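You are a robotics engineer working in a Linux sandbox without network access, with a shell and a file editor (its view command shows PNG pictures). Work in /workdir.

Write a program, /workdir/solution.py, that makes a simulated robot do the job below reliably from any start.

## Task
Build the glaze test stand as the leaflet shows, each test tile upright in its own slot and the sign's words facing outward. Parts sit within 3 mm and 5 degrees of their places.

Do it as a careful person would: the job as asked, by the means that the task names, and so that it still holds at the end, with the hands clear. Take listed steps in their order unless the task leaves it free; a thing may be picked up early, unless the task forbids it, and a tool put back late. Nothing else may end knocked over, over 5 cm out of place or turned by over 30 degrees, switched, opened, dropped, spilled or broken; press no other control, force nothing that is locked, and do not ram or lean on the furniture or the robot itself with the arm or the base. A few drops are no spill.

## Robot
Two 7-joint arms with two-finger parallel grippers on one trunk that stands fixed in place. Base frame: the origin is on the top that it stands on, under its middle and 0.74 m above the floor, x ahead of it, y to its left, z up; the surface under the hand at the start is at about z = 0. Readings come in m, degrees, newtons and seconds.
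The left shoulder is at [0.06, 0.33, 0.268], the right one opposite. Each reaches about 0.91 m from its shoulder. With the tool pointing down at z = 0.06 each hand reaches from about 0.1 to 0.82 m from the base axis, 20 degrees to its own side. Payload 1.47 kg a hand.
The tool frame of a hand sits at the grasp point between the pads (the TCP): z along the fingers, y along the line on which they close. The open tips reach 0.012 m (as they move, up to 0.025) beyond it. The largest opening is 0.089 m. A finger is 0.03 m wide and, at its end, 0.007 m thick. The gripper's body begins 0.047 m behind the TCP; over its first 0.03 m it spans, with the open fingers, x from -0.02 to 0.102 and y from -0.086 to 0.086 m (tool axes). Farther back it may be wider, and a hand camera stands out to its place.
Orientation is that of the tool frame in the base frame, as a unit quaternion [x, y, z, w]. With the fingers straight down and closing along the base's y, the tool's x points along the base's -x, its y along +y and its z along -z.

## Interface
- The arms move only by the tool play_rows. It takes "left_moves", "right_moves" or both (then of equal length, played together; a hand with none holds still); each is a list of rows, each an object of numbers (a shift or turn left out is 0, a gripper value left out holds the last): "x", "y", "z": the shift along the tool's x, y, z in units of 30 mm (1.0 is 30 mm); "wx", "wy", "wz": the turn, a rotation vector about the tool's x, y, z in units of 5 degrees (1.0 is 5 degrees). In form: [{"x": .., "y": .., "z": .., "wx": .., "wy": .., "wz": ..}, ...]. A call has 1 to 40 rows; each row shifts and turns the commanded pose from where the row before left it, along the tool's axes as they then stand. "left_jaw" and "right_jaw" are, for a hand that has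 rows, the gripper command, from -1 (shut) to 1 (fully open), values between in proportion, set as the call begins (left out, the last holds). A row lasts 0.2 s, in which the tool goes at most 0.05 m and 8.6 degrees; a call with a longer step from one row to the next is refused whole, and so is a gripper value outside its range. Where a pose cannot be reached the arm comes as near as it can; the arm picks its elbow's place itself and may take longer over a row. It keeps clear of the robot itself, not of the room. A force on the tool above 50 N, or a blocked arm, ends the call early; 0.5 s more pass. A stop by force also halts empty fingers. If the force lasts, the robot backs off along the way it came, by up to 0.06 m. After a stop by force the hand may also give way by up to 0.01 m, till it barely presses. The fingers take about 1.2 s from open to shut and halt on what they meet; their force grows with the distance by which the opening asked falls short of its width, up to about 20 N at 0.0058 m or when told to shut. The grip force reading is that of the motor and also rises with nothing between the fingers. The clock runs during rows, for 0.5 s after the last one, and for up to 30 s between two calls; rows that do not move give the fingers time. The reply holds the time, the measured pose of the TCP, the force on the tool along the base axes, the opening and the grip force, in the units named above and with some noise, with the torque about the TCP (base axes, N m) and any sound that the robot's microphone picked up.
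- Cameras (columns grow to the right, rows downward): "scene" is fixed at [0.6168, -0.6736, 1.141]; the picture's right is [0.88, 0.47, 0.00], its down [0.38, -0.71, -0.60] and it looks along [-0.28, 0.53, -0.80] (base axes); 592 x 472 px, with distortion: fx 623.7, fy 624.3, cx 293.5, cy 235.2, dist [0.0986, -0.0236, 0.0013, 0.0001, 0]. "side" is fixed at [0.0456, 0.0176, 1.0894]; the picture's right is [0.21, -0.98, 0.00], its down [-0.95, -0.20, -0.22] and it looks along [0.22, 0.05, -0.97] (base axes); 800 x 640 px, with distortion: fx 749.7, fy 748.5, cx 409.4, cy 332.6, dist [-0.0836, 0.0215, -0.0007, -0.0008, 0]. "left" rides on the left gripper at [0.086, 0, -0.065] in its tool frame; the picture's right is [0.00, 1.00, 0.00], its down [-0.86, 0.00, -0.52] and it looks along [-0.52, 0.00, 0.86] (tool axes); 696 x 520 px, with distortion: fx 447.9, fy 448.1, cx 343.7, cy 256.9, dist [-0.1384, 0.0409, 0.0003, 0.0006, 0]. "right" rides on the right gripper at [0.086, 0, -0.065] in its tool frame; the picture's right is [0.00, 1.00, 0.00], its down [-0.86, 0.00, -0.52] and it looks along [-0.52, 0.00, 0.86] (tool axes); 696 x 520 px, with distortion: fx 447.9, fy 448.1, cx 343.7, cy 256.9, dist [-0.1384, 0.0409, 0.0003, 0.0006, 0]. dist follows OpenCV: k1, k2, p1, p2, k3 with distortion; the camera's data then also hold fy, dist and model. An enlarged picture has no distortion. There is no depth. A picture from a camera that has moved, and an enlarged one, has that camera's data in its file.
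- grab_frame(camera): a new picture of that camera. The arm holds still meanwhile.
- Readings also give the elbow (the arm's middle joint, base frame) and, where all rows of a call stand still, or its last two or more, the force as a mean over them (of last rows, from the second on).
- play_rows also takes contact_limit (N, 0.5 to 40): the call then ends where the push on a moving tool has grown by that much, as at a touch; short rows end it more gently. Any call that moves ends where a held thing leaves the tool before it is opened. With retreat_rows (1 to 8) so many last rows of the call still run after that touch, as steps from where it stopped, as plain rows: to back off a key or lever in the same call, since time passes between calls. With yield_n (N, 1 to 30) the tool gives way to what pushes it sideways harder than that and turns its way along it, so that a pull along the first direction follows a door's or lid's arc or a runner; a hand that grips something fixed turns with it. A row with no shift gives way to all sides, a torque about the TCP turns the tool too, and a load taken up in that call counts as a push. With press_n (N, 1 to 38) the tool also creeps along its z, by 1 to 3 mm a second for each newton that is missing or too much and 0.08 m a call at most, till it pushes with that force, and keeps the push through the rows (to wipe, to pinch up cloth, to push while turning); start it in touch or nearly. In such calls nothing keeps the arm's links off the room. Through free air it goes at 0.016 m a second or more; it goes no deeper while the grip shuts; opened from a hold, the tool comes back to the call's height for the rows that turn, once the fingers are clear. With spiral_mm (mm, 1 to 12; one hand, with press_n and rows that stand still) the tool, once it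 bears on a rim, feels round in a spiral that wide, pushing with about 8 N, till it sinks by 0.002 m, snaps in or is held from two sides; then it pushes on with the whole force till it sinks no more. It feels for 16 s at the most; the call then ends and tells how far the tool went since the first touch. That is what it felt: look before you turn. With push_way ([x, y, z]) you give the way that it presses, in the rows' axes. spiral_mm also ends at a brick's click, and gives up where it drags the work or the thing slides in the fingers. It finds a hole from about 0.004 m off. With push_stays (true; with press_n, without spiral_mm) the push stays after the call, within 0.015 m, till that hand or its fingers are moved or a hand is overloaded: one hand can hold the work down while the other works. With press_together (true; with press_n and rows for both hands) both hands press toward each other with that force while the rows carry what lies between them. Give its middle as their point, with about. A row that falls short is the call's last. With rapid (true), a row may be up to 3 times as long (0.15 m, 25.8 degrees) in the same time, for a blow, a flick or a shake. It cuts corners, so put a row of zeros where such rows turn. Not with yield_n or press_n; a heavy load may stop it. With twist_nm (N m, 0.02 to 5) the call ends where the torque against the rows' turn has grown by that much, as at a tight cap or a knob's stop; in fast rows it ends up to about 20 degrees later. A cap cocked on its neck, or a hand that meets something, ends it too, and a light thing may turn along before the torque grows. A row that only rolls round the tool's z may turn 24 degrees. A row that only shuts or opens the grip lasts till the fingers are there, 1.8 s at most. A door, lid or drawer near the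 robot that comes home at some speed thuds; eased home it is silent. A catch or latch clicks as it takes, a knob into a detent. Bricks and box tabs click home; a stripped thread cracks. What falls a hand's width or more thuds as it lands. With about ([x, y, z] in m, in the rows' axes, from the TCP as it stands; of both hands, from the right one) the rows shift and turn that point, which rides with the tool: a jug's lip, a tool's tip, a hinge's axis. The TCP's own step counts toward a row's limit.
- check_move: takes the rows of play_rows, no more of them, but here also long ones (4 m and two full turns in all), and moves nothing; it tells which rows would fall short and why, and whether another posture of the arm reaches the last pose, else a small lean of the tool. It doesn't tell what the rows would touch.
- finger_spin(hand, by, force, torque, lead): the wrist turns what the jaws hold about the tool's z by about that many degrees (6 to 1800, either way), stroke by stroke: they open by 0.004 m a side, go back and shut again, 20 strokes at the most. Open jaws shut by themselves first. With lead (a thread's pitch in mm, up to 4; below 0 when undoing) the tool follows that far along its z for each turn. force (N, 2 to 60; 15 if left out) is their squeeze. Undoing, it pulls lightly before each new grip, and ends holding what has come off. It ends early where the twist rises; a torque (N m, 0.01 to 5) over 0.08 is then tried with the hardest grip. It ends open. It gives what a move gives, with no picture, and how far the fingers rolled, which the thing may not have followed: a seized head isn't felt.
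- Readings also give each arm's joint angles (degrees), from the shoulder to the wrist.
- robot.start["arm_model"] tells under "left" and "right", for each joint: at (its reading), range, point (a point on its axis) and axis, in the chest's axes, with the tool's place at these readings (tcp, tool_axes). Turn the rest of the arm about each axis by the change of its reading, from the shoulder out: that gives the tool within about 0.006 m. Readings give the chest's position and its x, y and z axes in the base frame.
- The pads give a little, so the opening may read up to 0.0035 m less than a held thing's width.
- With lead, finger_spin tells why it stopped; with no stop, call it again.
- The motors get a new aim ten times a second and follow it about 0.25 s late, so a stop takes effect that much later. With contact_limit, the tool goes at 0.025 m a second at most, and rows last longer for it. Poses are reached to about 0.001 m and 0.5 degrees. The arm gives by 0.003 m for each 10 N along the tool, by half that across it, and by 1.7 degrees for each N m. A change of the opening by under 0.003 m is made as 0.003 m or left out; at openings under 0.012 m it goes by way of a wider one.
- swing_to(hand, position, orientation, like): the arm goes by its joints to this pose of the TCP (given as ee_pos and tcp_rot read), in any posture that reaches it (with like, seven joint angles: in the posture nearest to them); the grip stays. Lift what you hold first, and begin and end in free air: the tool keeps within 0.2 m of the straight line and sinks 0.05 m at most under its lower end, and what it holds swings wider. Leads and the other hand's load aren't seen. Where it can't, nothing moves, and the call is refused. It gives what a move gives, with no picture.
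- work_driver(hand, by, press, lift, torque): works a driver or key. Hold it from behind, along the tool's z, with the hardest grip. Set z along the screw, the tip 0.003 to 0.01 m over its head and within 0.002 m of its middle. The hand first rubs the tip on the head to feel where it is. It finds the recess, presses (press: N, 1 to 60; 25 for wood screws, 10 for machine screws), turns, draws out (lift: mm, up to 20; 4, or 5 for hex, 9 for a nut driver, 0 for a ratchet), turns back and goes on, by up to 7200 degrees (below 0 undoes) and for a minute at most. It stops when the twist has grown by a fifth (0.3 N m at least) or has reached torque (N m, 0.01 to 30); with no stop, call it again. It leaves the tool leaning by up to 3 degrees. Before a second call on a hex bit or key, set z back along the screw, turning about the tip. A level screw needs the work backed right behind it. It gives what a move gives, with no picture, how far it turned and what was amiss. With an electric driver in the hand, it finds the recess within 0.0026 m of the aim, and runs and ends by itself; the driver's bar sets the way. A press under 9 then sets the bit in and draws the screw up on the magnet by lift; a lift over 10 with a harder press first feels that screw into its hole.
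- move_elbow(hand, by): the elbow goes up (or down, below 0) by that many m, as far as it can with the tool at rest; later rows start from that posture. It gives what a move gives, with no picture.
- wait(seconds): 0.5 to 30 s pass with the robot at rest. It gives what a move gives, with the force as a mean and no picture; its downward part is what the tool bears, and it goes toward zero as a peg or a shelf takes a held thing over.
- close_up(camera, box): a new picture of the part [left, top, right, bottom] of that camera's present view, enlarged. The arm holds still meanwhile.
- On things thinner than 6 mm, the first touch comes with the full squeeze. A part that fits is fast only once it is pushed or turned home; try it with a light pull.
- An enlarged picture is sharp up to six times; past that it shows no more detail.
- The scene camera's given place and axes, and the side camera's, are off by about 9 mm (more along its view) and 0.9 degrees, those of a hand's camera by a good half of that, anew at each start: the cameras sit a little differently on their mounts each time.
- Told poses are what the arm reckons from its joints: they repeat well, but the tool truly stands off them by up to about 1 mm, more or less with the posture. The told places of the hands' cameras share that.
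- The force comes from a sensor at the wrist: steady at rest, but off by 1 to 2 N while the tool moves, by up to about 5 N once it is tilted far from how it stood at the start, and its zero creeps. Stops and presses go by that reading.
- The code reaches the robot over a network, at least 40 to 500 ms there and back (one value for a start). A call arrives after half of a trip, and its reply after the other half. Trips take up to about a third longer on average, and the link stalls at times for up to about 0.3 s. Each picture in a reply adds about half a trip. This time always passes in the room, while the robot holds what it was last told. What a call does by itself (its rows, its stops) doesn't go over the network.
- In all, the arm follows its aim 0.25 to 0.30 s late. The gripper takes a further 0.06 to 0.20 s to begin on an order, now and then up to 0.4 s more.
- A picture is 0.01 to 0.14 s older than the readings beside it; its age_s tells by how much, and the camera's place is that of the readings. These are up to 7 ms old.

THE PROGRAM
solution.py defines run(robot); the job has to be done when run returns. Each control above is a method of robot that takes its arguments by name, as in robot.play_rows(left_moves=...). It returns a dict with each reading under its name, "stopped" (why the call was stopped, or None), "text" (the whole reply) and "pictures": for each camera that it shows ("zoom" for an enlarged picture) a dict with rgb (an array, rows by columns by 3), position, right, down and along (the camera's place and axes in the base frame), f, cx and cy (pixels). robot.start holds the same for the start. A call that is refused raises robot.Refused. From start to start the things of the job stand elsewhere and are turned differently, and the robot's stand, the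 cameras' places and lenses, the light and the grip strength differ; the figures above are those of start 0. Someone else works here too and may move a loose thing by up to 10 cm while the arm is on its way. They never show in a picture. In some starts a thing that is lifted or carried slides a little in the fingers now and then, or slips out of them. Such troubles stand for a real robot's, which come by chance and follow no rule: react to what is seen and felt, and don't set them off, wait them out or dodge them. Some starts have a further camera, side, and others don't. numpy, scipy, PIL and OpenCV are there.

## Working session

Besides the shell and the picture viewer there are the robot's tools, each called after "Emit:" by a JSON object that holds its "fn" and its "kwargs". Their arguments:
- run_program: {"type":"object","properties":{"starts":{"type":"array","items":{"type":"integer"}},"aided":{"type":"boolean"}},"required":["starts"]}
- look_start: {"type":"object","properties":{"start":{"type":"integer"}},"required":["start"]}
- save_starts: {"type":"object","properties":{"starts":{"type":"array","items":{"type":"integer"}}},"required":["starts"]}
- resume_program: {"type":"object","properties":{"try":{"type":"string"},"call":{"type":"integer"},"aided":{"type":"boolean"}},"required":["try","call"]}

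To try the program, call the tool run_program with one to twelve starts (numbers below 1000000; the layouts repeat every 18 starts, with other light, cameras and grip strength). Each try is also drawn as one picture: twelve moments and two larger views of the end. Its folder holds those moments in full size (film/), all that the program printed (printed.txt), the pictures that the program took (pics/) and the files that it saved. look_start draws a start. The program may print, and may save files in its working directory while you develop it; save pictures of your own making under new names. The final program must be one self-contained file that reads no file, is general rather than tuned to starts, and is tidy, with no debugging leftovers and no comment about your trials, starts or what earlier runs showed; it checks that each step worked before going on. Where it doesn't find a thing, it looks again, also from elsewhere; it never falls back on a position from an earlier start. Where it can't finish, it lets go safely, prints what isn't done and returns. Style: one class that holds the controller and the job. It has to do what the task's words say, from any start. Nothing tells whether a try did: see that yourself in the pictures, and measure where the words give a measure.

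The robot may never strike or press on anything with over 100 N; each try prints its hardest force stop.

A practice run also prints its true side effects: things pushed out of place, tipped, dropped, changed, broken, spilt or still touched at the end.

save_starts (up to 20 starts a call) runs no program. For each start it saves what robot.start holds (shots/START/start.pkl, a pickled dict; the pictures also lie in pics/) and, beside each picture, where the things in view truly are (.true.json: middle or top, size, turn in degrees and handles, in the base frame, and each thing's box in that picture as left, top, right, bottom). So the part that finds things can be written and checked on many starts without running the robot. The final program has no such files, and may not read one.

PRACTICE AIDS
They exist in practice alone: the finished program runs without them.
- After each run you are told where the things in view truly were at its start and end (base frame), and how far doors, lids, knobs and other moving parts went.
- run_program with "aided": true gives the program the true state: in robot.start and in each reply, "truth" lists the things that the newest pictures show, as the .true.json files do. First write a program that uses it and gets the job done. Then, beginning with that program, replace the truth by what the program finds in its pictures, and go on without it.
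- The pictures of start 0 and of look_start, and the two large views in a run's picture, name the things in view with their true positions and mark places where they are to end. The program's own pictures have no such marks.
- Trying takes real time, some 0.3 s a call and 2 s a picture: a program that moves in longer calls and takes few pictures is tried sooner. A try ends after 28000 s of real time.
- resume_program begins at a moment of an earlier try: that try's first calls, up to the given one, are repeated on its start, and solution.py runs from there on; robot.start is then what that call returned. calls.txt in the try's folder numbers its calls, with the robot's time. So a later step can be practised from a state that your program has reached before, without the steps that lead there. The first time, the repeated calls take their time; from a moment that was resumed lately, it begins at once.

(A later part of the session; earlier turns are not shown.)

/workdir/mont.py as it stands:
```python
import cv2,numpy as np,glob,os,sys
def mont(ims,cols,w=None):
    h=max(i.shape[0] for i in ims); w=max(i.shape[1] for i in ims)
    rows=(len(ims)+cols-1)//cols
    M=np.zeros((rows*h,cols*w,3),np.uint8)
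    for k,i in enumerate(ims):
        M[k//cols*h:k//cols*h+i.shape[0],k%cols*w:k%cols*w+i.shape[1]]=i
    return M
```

View /workdir/start0/pics/000_side.png

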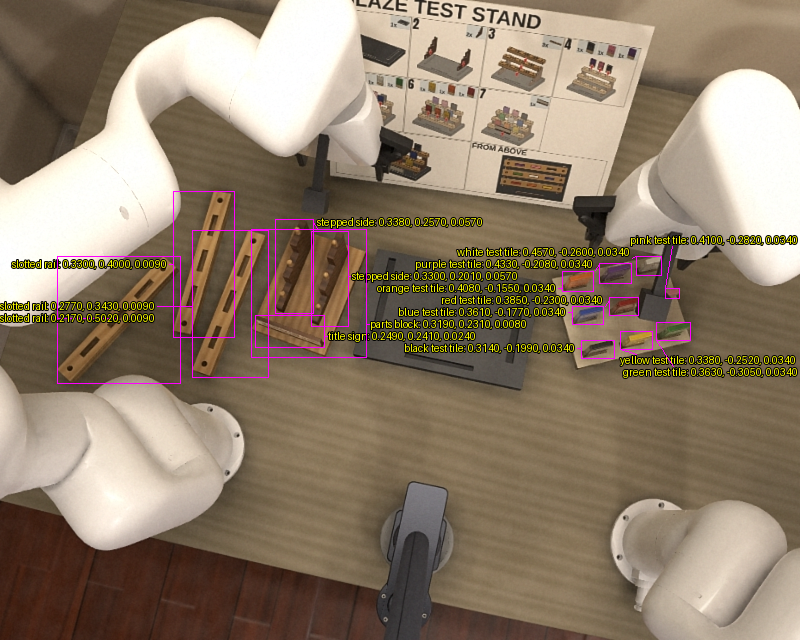

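```bash
cd /workdir; cat m6.py | head -80; python3 -c "
import pickle,cv2,numpy as np
from mont import mont
for r in ('003','004'):
    L=pickle.load(open(f'runs/{r}_start0/log.pkl','rb'))
    print([(i,l['tag'],l['hand'],round(l['pic']['f'])) for i,l in enumerate(L)])
    ims=[cv2.putText(cv2.resize(l['pic']['rgb'][...,::-1].copy(),(348,260)),str(i),(5,20),0,.7,(0,0,255),2) for i,l in enumerate(L)]
    cv2.imwrite(f'v/all{r}.png',mont(ims,6))
"; cat runs/007_start0/calls.txt | head -20
```

```text
from m5 import *
def pfit(V,shape,x,free,rads,pose=lambda x:Tz(x['x'],x['y'],x['z'],x['a']),step=.002):
    E0,B0=shape(x); M=pose(x)
    for v in V: v['ok']=vis(E0,B0,(np.linalg.inv(M)@cam(v))[:3,3]); x.setdefault(f'u{id(v)}',0); x.setdefault(f'v{id(v)}',0)
    def model(x,v):
        E=split(shape(x)[0],E0); return xf(pose(x),[e for e,o in zip(E,v['ok']) if o]),cam(v)@T((x[f'u{id(v)}'],x[f'v{id(v)}'],0))
    uv=[f'{c}{id(v)}' for v in V[1:] for c in 'uv']
    x=fit(V,model,x,free+uv,rads=rads,step=step)
    print({k:round(float(x[k])*1000,2) for k in free})
    return x,[draw(v['pic'],model(x,v)[1],model(x,v)[0],1) for v in V]
if __name__=='__main__':
    x=dict(x=.33,y=.201,z=.006,a=np.radians(-8),L=.12,t=.01,x1=-.02,x2=.02,h1=.026,h2=.056,h3=.086,p0=-.04,p1=0,p2=.04,rt=.0022,r=.0037,ph=.015,ch=.0015)
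    V=[L[k] for k in(14,16,19,21,23,25)]
    x,_=pfit(V,side,x,['x','y','a'],(6,))
    x,im1=pfit(V,side,x,['x','y','a','L','t','x1','x2','h1','h2','h3','p0','p1','p2','rt','r','ph','ch'],(4,3))
    def rail(x):
        E=rect(0,0,.228,x['W'],.018)
        for s in(-1,0,1): E+=rect(s*x['p'],0,x['l'],x['w'],.018)
        for s in(-1,1): E+=circ(s*x['hx'],0,x['r'],.018)
        return E,[]
    x=dict(x=.33,y=.4,z=0,a=0,W=.028,p=.056,l=.036,w=.009,hx=.1,r=.0044)
    V=[L[k] for k in(27,29,31,28,30,32)]
    x,_=pfit(V,rail,x,['x','y','a','p'],(12,8,))
    x,im2=pfit(V,rail,x,['x','y','z','a','W','p','l','w','hx','r'],(5,3,2))
    cv2.imwrite('v/a.png',cv2.resize(mont(im1[1:4]+im2[3:],3),None,fx=.8,fy=.8))
    v=L[51]; p=v['pic']; C=cam(v); Tt=np.linalg.inv(T(v['st']['right_ee_pos'],Ro.from_quat(v['st']['right_tcp_rot']).as_matrix()))
    out=[]
    for k,ax in((51,1),(52,0)):
        v=L[k]; p=v['pic']; C=np.linalg.inv(T(v['st']['right_ee_pos'],Ro.from_quat(v['st']['right_tcp_rot']).as_matrix()))@cam(v)
        a,z=np.meshgrid(np.arange(-110,110,.25)/1e3,np.arange(-130,40,.25)/1e3); P=np.zeros(a.shape+(3,)); P[...,ax]=a; P[...,2]=z
        q=proj(p,C,P.reshape(-1,3)).reshape(a.shape+(2,)).astype('f4'); im=cv2.remap(p['rgb'][...,::-1],q[...,0],q[...,1],cv2.INTER_LINEAR); im=((im/255)**.6*255).astype('u1')
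        for g in range(-100,101,20): cv2.line(im,((g+110)*4,0),((g+110)*4,680),(0,200,0),1); cv2.putText(im,str(g),((g+110)*4,670),0,.5,(0,0,255),1)
        for g in range(-120,31,20): cv2.line(im,(0,(g+130)*4),(880,(g+130)*4),(0,200,0),1); cv2.putText(im,str(g),(0,(g+130)*4),0,.5,(0,0,255),1)
        out.append(im); print(C[:3,3])
    cv2.imwrite('v/b.png',mont(out,2))
[(0, 'start', 'left', 448), (1, 'plinth', 'left', 398), (2, 'plinth', 'left', 398), (3, 'plinth', 'left', 398), (4, 'plinth', 'left', 398), (5, 'plinth', 'left', 398), (6, 'plinth', 'left', 398), (7, 'plinth', 'left', 398), (8, 'block', 'left', 398), (9, 'block', 'left', 398), (10, 'block', 'left', 398), (11, 'block', 'left', 398), (12, 'rail', 'left', 398), (13, 'rail', 'left', 398), (14, 'rail', 'left', 398), (15, 'setter', 'right', 398), (16, 'setter', 'right', 398), (17, 'setter', 'right', 398), (18, 'setter', 'right', 398), (19, 'plinth', 'right', 398), (20, 'plinth', 'right', 398), (21, 'plinth', 'right', 398)]
[(0, 'finger', 'left', 1010), (1, 'finger', 'left', 1006), (2, 'plinth', 'left', 398), (3, 'plinth', 'left', 398), (4, 'groove', 'left', 1080), (5, 'groove', 'left', 1262), (6, 'plinth', 'left', 398), (7, 'plinth', 'left', 398), (8, 'plinth', 'left', 398), (9, 'plinth', 'left', 398), (10, 'plinth', 'left', 398), (11, 'plinth', 'left', 398), (12, 'plinth', 'left', 398), (13, 'block', 'left', 398), (14, 'side', 'left', 1038), (15, 'block', 'left', 398), (16, 'side', 'left', 1008), (17, 'sign', 'left', 1624), (18, 'block', 'left', 398), (19, 'side', 'left', 905), (20, 'block', 'left', 398), (21, 'side', 'left', 913), (22, 'block', 'left', 398), (23, 'side', 'left', 939), (24, 'block', 'left', 398), (25, 'side', 'left', 969), (26, 'sign', 'left', 1096), (27, 'rail', 'left', 398), (28, 'railz', 'left',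 1445), (29, 'rail', 'left', 398), (30, 'railz', 'left', 1303), (31, 'rail', 'left', 398), (32, 'railz', 'left', 1264), (33, 'finger', 'right', 1010), (34, 'finger', 'right', 1006), (35, 'setter', 'right', 398), (36, 'tile', 'right', 1192), (37, 'setter', 'right', 398), (38, 'tile', 'right', 1142), (39, 'setter', 'right', 398), (40, 'tile', 'right', 1142), (41, 'plinth', 'right', 398), (42, 'plinth', 'right', 398), (43, 'plinth', 'right', 398), (44, 'plinth', 'right', 398), (45, 'plinth', 'right', 398), (46, 'plinth', 'right', 398), (47, 'plinth', 'right', 398), (48, 'plinth', 'right', 398), (49, 'shut', 'right', 398), (50, 'grip', 'left', 398), (51, 'grip', 'left', 1004), (52, 'grip', 'left', 845)]
1 2.6 s play_rows
2 8.9 s play_rows
3 10.5 s play_rows
4 11.7 s play_rows
5 11.8 s close_up
6 13.1 s play_rows
7 13.2 s close_up
8 14.5 s play_rows
9 14.6 s close_up
10 15.8 s play_rows
11 15.9 s close_up
12 17.2 s play_rows
13 17.3 s close_up
14 18.6 s play_rows
15 18.7 s close_up
16 20.0 s play_rows
17 20.1 s close_up
18 21.3 s play_rows
19 21.4 s close_up
20 22.7 s play_rows
```

View /workdir/v/all004.png

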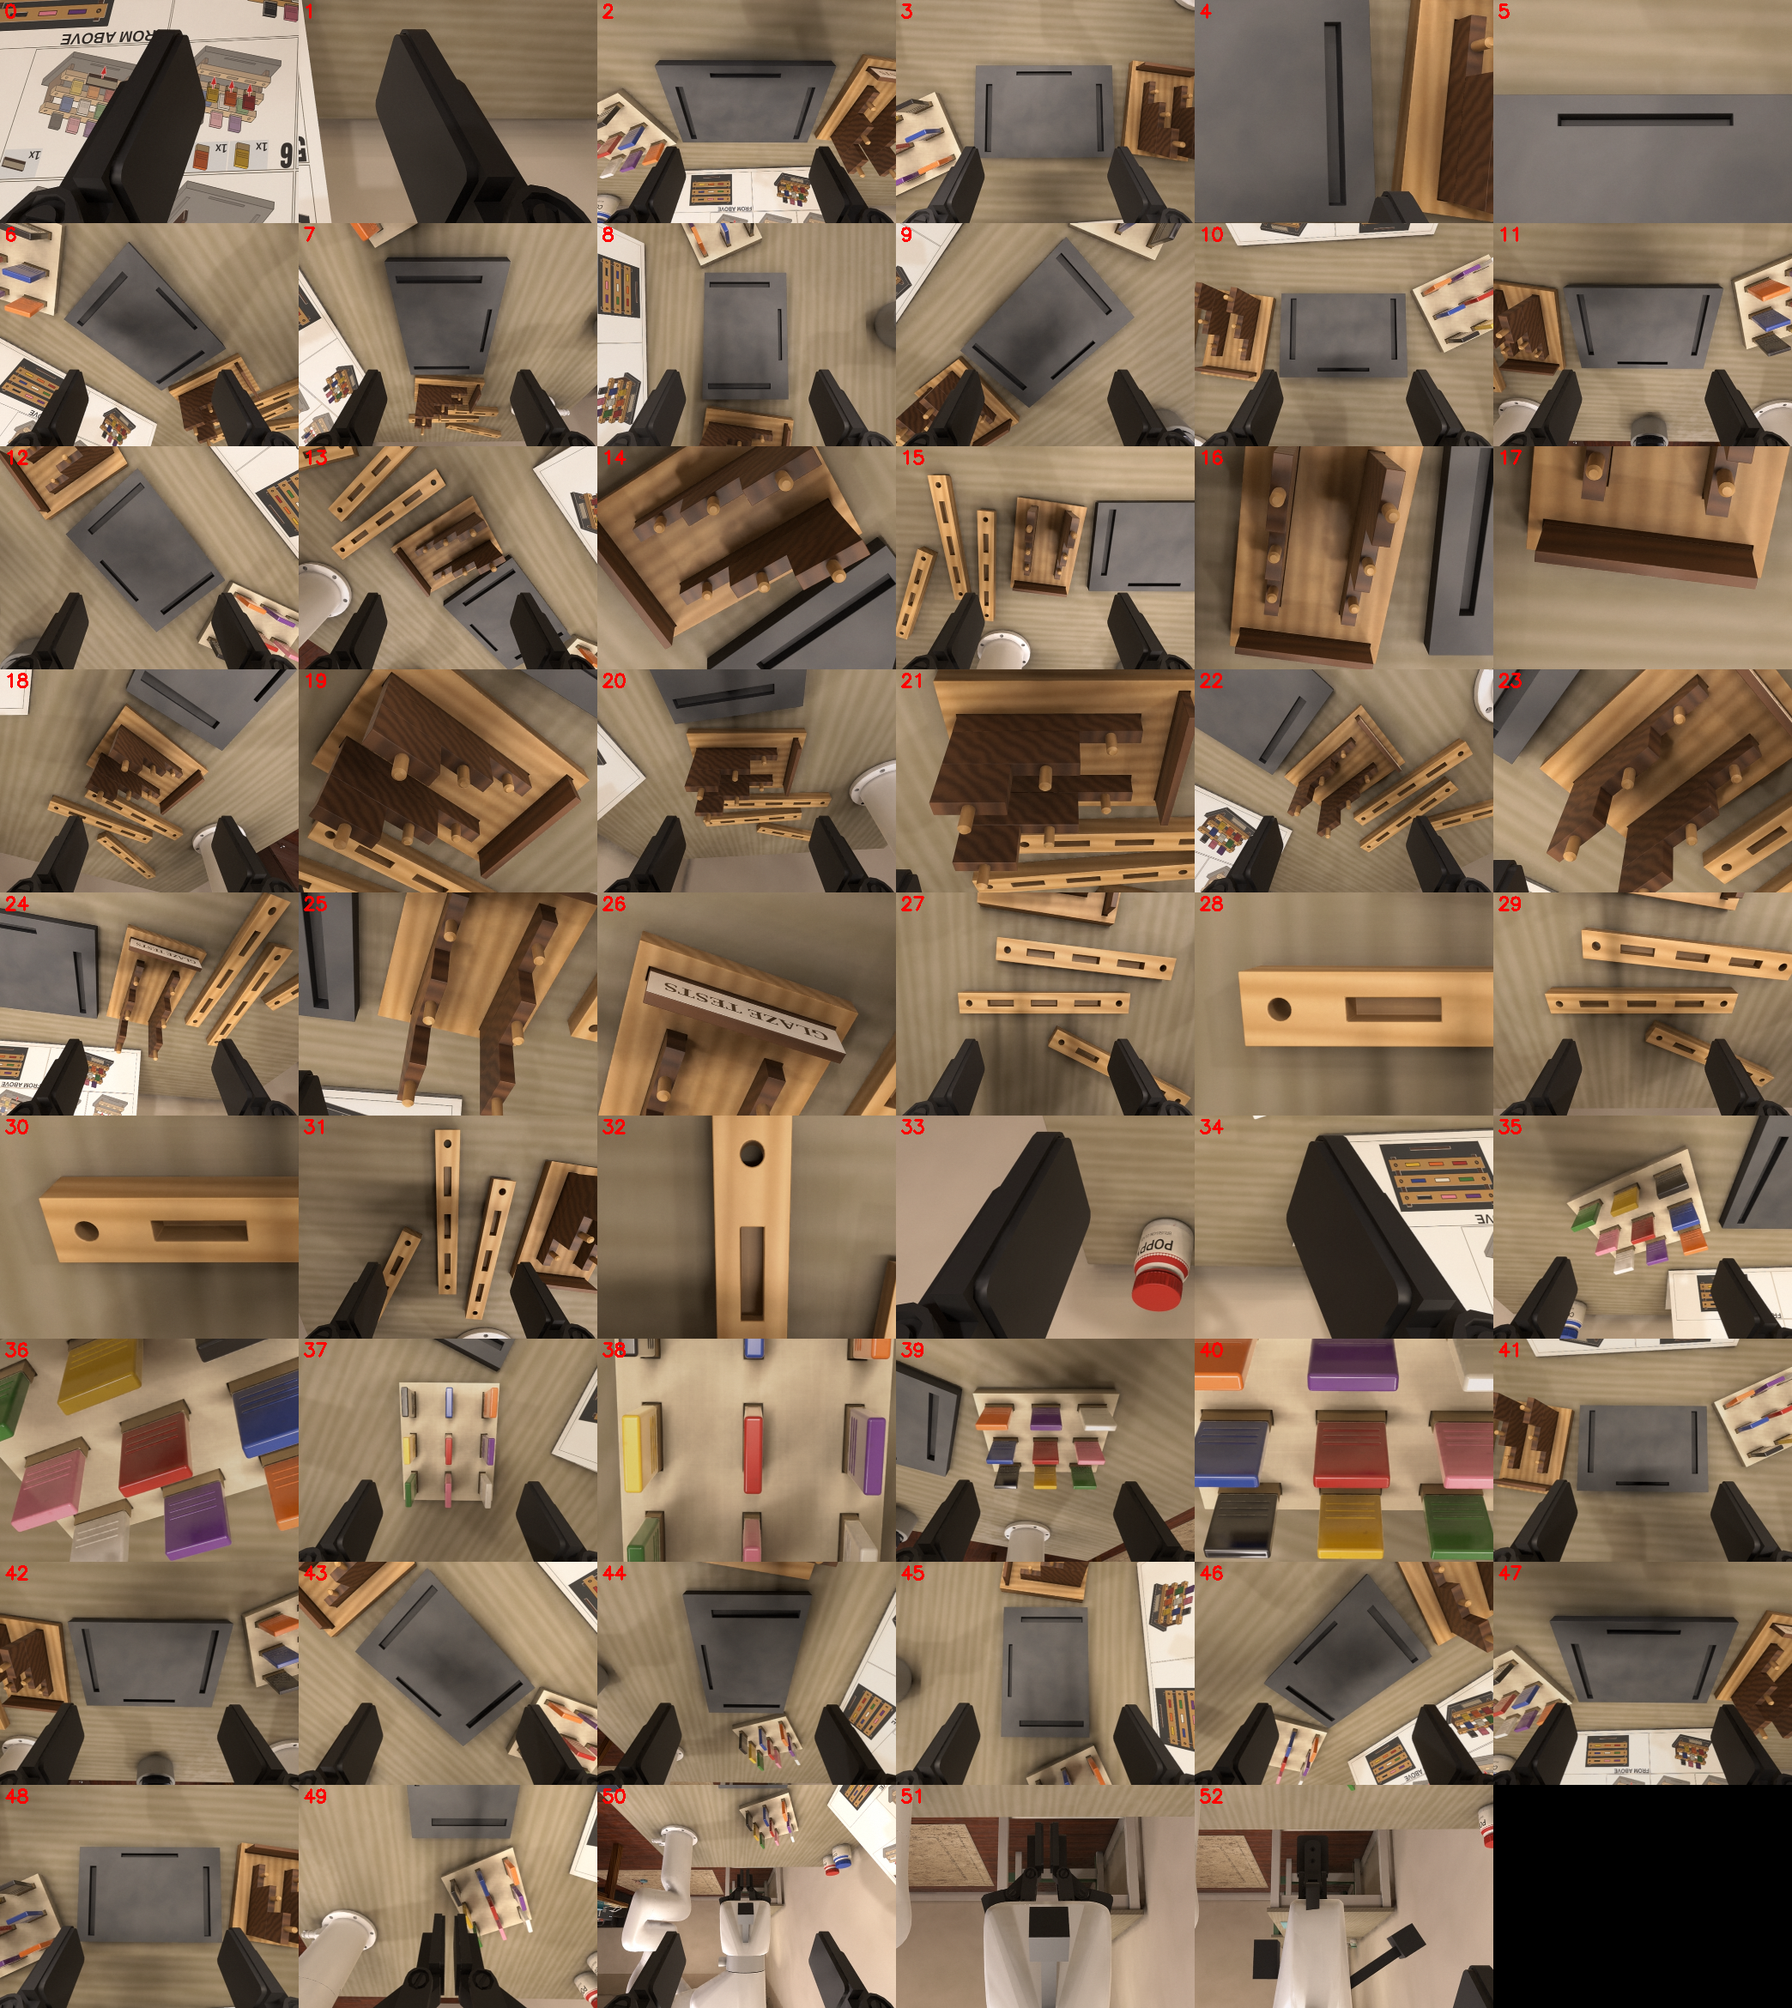

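```bash
cd /workdir; cat m5.py | head -40; echo ------; cat m8.py; echo ------; cat m9.py; echo; cat runs/007_start0/printed.txt | head -20; python3 -c "
import pickle
s=pickle.load(open('shots/0/start.pkl','rb')); print(s['text'][:1500]); print({k:(v if k!='rgb' else v.shape) for k,v in s['pictures']['left'].items()})"
```

```text
from meas import *
import meas
from mont import mont
L=pickle.load(open('runs/004_start0/log.pkl','rb'))
cal={'left':Tv(np.array([-1.8,-1.2,-8.4,1.5,2.5,0.5])/1e3),'right':Tv(np.array([-1.6,3.6,.9,1.8,-4.3,-8])/1e3)}
def cam(v): return camT(v['pic'])@cal[v['hand']]
def back(v,uv,z):
    p=v['pic'];C=cam(v); d=C[:3,:3]@np.array([(uv[0]-p['cx'])/p['f'],(uv[1]-p['cy'])/p['f'],1]); return C[:3,3]+d*(z-C[2,3])/d[2]
def boxe(lo,hi):
    E=[]
    for a in range(3):
        b,c=(a+1)%3,(a+2)%3
        for i in(lo,hi):
            for j in(lo,hi):
                p=np.zeros(3);p[b]=i[b];p[c]=j[c];q=p.copy();p[a]=lo[a];q[a]=hi[a];E.append((p,q))
    return E
def vis(E,boxes,eye,n=4):
    out=[]
    for a,b in E:
        a=np.array(a,float);b=np.array(b,float); m=max(1,int(np.linalg.norm(a-b)/.008))
        for k in range(m):
            p=a+(b-a)*(k+.5)/m; d=eye-p; ok=True
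            for lo,hi in boxes:
                t1=(np.array(lo)+3e-4-p)/d;t2=(np.array(hi)-3e-4-p)/d
                if max(np.minimum(t1,t2).max(),0)<np.maximum(t1,t2).min(): ok=False
            out.append(ok)
    return out
def split(E,E0):
    out=[]
    for (a,b),(a0,b0) in zip(E,E0):
        a=np.array(a,float);b=np.array(b,float); m=max(1,int(np.linalg.norm(np.subtract(a0,b0))/.008))
        out+=[(a+(b-a)*k/m,a+(b-a)*(k+1)/m) for k in range(m)]
    return out
def side(x):
    xs=[-x['L']/2,x['x1'],x['x2'],x['L']/2];hs=[x['h1'],x['h2'],x['h3']];E=[];B=[];t=x['t']/2
    pts=[(xs[0],.009),(xs[0],hs[0]),(xs[1],hs[0]),(xs[1],hs[1]),(xs[2],hs[1]),(xs[2],hs[2]),(xs[3],hs[2]),(xs[3],.009)]
    for i in range(7):
        for y in(-t,t): E.append(((pts[i][0],y,pts[i][1]),(pts[i+1][0],y,pts[i+1][1])))
    for p in pts[1:-1]: E.append(((p[0],-t,p[1]),(p[0],t,p[1])))
    for i in range(3):
------
import pickle,sys,numpy as np
np.set_printoptions(suppress=True,linewidth=200,precision=2)
for d in sys.argv[1:]:
  for pts in pickle.load(open(d+'/log.pkl','rb')):
    for h in(1,2):
        P=np.array([p[h][0] for p in pts])*1000; R=pts[0][h][1]; cmd=np.array([p[0] for p in pts])@R.T
        res=P-cmd; res-=res.mean(0)
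        best=[]
        for q in np.arange(.7,1.5,.02):
          for a in np.arange(0,90,1.):
            u=np.array([np.cos(np.radians(a)),np.sin(np.radians(a)),0]); v=np.array([-u[1],u[0],0])
            best.append((sum(abs(((res@w)*np.exp(2j*np.pi*cmd@w/q)).mean()) for w in(u,v)),q,a))
        s,q,a=max(best); print(d[-8:],h,'score %.3f q %.2f yaw %.0f'%(s/2,q,a),'z',max((round(abs((res[:,2]*np.exp(2j*np.pi*cmd[:,2]/q)).mean()),3),round(q,2)) for q in np.arange(.7,1.5,.02)))
------
from m6 import *
def setter(x):
    E=rect(0,0,.14,.176,.015);B=[]
    for i in(-1,0,1):
        for j in(-1,0,1):
            cx,cy=i*x['px'],j*x['py']
            E+=rect(cx,cy,x['w'],x['l'],.015); B.append(((cx-.004,cy-.017,.006),(cx+.004,cy+.017,.061)))
            for s in(-1,1):
                E+=[((cx+s*.004,cy-.016,x['g']),(cx+s*.004,cy+.016,x['g']))]
                for t in(-1,1): E+=[((cx+s*x['fx'],cy+t*x['fy'],.0155),(cx+s*x['fx'],cy+t*x['fy'],.020))]
    return E,B
x=dict(x=.385,y=-.23,z=0,a=np.radians(25),px=.052,py=.058,w=.0095,l=.0355,g=.022,fx=.004,fy=.017)
V=[L[k] for k in(35,37,39,36,38,40)]
x,_=pfit(V,setter,x,['x','y','a','px'],(4,),step=.004)
x,im1=pfit(V,setter,x,['x','y','a','px','py','w','l','g','fx','fy'],(4,3),step=.003)
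def block(x):
    E=rect(0,0,.17,.116,.015)+rect(x['gx'],x['gy'],x['gl'],x['gw'],.015)+rect(x['gx'],-x['gy'],x['gl'],x['gw'],.015)+rect(x['sx'],0,x['sw'],x['sl'],.015)
    B=[((x['sx']-.003,-.05,.006),(x['sx']+.003,.05,.042))]
    E+=rect(x['sx'],0,.006,.1,.042)
    for s in(-1,1):
        for i,h in enumerate((.032,.062,.092)): B.append(((.015-.06+.04*i,s*.028-.005,.006),(.075,s*.028+.005,h)))
    return E,B
x=dict(x=.319,y=.231,z=0,a=np.radians(-8.15),gx=.015,gy=.028,gl=.1212,gw=.0112,sx=-.071,sw=.0072,sl=.1012)
V=[L[k] for k in(14,16,17,19,21,23,25,26)]
x,_=pfit(V,block,x,['x','y','a'],(5,),step=.004)
x,im2=pfit(V,block,x,['x','y','a','gx','gy','gl','gw','sx','sw','sl'],(4,3),step=.004)
cv2.imwrite('v/a.png',mont([im1[3],im1[5],im2[1],im2[7]],2))

right [ 0.3 -0.4  0.3] [-0.2 -0.6 -0.4] [0. 0. 0.] None [44.4, -63.2, -35.0, 140.2, -31.1, 97.0, -157.3] 0.0887 2.6
left [0.33 0.07 0.1 ] [-0.5  0.7  0.3] [-0.11 -0.11  0.11] None [26.2, -6.1, 17.8, 146.8, 3.1, 39.0, 41.3] 0.0887 8.9
left [0.25 0.07 0.1 ] [ 0.2 -0.2 -0.5] [-0.11 -0.11  0.23] None [32.5, -17.0, 22.4, 156.8, 10.3, 39.4, 46.0] 0.0887 10.5
time_s: 0.0
left_ee_pos: [0.4253, 0.1823, 0.2562]
left_tcp_rot: [0.0, 1.0, 0.0, 0.0]
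left_force: [0.0, 0.0, 0.0]
left_torque: [0.0, 0.0, 0.0]
left_opening: 0.0887
left_finger_force: 0.0
left_joint angles: [38.5, -16.1, -14.9, 128.3, -4.4, 67.3, -154.2]
left_elbow: [0.043, 0.361, 0.5638]
right_ee_pos: [0.3554, -0.1644, 0.3421]
right_tcp_rot: [0.0, 1.0, 0.0, 0.0]
right_force: [0.0, 0.0, 0.0]
right_torque: [0.0, 0.0, 0.0]
right_opening: 0.0887
right_finger_force: 0.0
right_joint angles: [62.9, -30.7, -25.0, 123.6, -12.5, 84.9, -137.8]
right_elbow: [0.03, -0.4369, 0.544]
chest position: [-0.0001, -0.0002, 0.2678]
chest axes: [[1.0, 0.0, 0.0], [0.0, 1.0, 0.0], [0.0, 0.0, 1.0]]
{'position': array([0.3387, 0.1827, 0.3211]), 'right': array([ 0.0021,  1.    , -0.0011]), 'down': array([ 0.8557, -0.0012,  0.5175]), 'along': array([ 0.5175, -0.002 , -0.8557]), 'f': 447.9, 'cx': 343.7, 'cy': 256.9, 'fy': 448.1, 'dist': array([-0.1384,  0.0409,  0.0003,  0.0006,  0.    ]), 'model': 'radial', 'age_s': 0.108, 'rgb': (520, 696, 3)}
```

```bash
cd /workdir; df -h . | tail -1; ls runs/007_start0/pics | head -4; cat runs/007_start0/pics/$(ls runs/007_start0/pics | grep json | sed -n 6p); echo; python3 - <<'E'
import pickle,numpy as np,cv2
from mont import mont
ims=[]
for k in range(18):
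    s=pickle.load(open(f'shots/{k}/start.pkl','rb'))
    print(k,s['left_ee_pos'],s['right_ee_pos'],s['left_joint angles'],s['right_joint angles'],s['chest position'],s['left_tcp_rot'])
    ims.append(cv2.resize(s['pictures']['scene']['rgb'][...,::-1],(320,250)))
cv2.imwrite('v/a.png',mont(ims,6))
E
```

```text
/dev/vda        252G  1.8G   80G   3% /
000_left.json
000_left.png
000_right.json
000_right.png
{"position": [0.3361, 0.07, 0.1643], "right": [-0.0042, -1.0, 0.0021], "down": [-0.8551, 0.0047, 0.5184], "along": [-0.5184, 0.0003, -0.8551], "f": 400.4, "cx": 344.1, "cy": 263.4, "age_s": 0.124}
0 [0.4253, 0.1823, 0.2562] [0.3554, -0.1644, 0.3421] [38.5, -16.1, -14.9, 128.3, -4.4, 67.3, -154.2] [62.9, -30.7, -25.0, 123.6, -12.5, 84.9, -137.8] [-0.0001, -0.0002, 0.2678] [0.0, 1.0, 0.0, 0.0]
1 [0.4626, -0.0173, 0.3072] [0.4157, -0.4445, 0.2832] [34.0, 10.5, 7.6, 91.2, -1.4, 78.4, -138.2] [-63.0, -26.7, 37.7, 127.6, 16.5, 74.7, 147.1] [-0.0002, 0.0002, 0.2681] [0.0, 1.0, 0.0, 0.0]
2 [0.3509, 0.1747, 0.3396] [0.45, -0.1068, 0.2533] [68.2, -34.3, -28.9, 125.0, -15.8, 86.1, -135.0] [27.7, -4.8, 2.0, 118.1, 0.2, 66.6, -150.3] [0.0001, 0.0001, 0.268] [-0.002, 1.0, 0.001, -0.001]
3 [0.51, 0.0256, 0.3083] [0.106, -0.7278, 0.2819] [11.4, 14.1, 26.6, 87.7, -6.4, 79.7, -141.6] [-83.2, -14.9, -0.2, 123.5, 0.0, 71.4, 96.7] [-0.0001, 0.0, 0.268] [0.0, 1.0, 0.0, 0.0]
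4 [0.389, 0.0418, 0.3059] [0.3783, -0.2665, 0.3298] [32.5, -8.1, 8.1, 112.8, 1.2, 75.3, -139.7] [72.8, -45.5, -40.9, 126.4, -27.8, 91.0, -139.0] [0.0, -0.0003, 0.2679] [-0.001, 1.0, 0.0, -0.001]
5 [0.3715, 0.1234, 0.3167] [0.3968, -0.2379, 0.2879] [61.1, -22.5, -22.7, 122.7, -8.7, 78.4, -138.2] [76.0, -40.2, -45.8, 129.7, -28.0, 82.0, -137.9] [0.0001, -0.0001, 0.268] [0.0, 1.0, 0.0, 0.0]
6 [0.3911, 0.2476, 0.3285] [0.4584, -0.0642, 0.2593] [75.9, -41.8, -42.9, 124.3, -27.0, 89.1, -138.3] [30.0, 0.7, 3.7, 111.0, -0.1, 68.3, -146.3] [0.0001, 0.0001, 0.2681] [0.0, 1.0, 0.0, 0.0]
7 [0.4546, 0.0884, 0.2597] [0.3971, -0.2382, 0.3357] [26.7, -2.5, 4.7, 114.5, 0.2, 67.9, -148.6] [76.4, -39.1, -43.0, 122.1, -25.5, 88.8, -138.9] [-0.0001, 0.0001, 0.2679] [-0.001, 1.0, 0.0, 0.001]
8 [0.4516, 0.1027, 0.2576] [0.5662, -0.3473, 0.2418] [27.1, -4.3, 2.9, 116.9, 0.2, 67.3, -150.0] [107.1, -40.6, -88.9, 104.2, -41.4, 79.8, -152.6] [-0.0002, -0.0, 0.2679] [-0.001, 1.0, 0.0, 0.001]
9 [0.3844, 0.0737, 0.3317] [0.356, -0.296, 0.3388] [46.7, -12.8, -7.4, 113.3, -1.7, 79.4, -140.2] [71.0, -52.6, -38.5, 127.9, -29.9, 96.6, -138.8] [-0.0001, -0.0002, 0.2682] [-0.001, 1.0, 0.0, 0.0]
10 [0.4927, 0.0287, 0.2681] [0.4052, -0.458, 0.3408] [13.1, 10.5, 23.9, 98.4, -4.6, 71.9, -141.8] [-63.3, -26.8, 33.4, 119.2, 14.4, 83.9, 145.7] [0.0, 0.0001, 0.2681] [-0.001, 1.0, 0.0, 0.002]
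11 [0.4271, 0.1782, 0.2519] [0.3885, -0.2507, 0.3009] [38.6, -15.2, -14.7, 128.3, -4.1, 66.5, -153.9] [74.1, -43.0, -43.6, 129.5, -28.3, 85.1, -138.4] [-0.0002, -0.0001, 0.268] [-0.001, 1.0, 0.0, 0.0]
12 [0.3637, 0.145, 0.3152] [0.4064, -0.2204, 0.263] [61.4, -26.7, -23.9, 125.6, -10.7, 79.3, -138.2] [77.7, -36.1, -48.7, 131.2, -27.1, 76.1, -137.9] [0.0, -0.0, 0.268] [0.0, 1.0, 0.001, 0.0]
13 [0.4212, 0.1923, 0.3147] [0.4016, -0.2297, 0.3233] [38.6, -18.7, -15.1, 120.9, -4.9, 77.3, -154.6] [76.7, -37.5, -44.0, 123.2, -25.1, 86.1, -139.0] [0.0001, 0.0001, 0.268] [-0.001, 1.0, 0.0, 0.0]
14 [0.3572, 0.1606, 0.3464] [0.4119, -0.2105, 0.3079] [61.6, -29.5, -23.8, 122.4, -11.5, 85.1, -138.4] [79.4, -34.0, -46.7, 123.3, -24.2, 82.3, -138.4] [-0.0002, 0.0, 0.268] [0.0, 1.0, 0.0, 0.0]
15 [0.5289, 0.095, 0.2651] [0.3746, -0.2722, 0.3487] [4.0, 10.3, 24.8, 99.3, -4.6, 71.5, -150.1] [73.2, -46.1, -39.7, 123.6, -27.6, 94.4, -139.0] [0.0003, 0.0001, 0.2679] [-0.001, 1.0, 0.0, 0.0]
16 [0.4622, -0.011, 0.316] [0.0683, -0.7305, 0.2745] [28.1, 9.8, 13.7, 90.8, -2.4, 79.7, -138.3] [-87.9, -14.7, -0.8, 124.6, -0.3, 70.2, 91.4] [0.0, -0.0001, 0.2679] [0.002, 1.0, 0.0, 0.0]
17 [0.3884, 0.0502, 0.3328] [0.2445, -0.6856, 0.3095] [34.9, -9.4, 5.0, 109.8, 0.9, 79.5, -140.2] [-103.5, -19.2, 35.0, 119.1, 11.1, 77.1, 107.4] [-0.0, 0.0001, 0.268] [-0.001, 1.0, -0.001, 0.0]
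```

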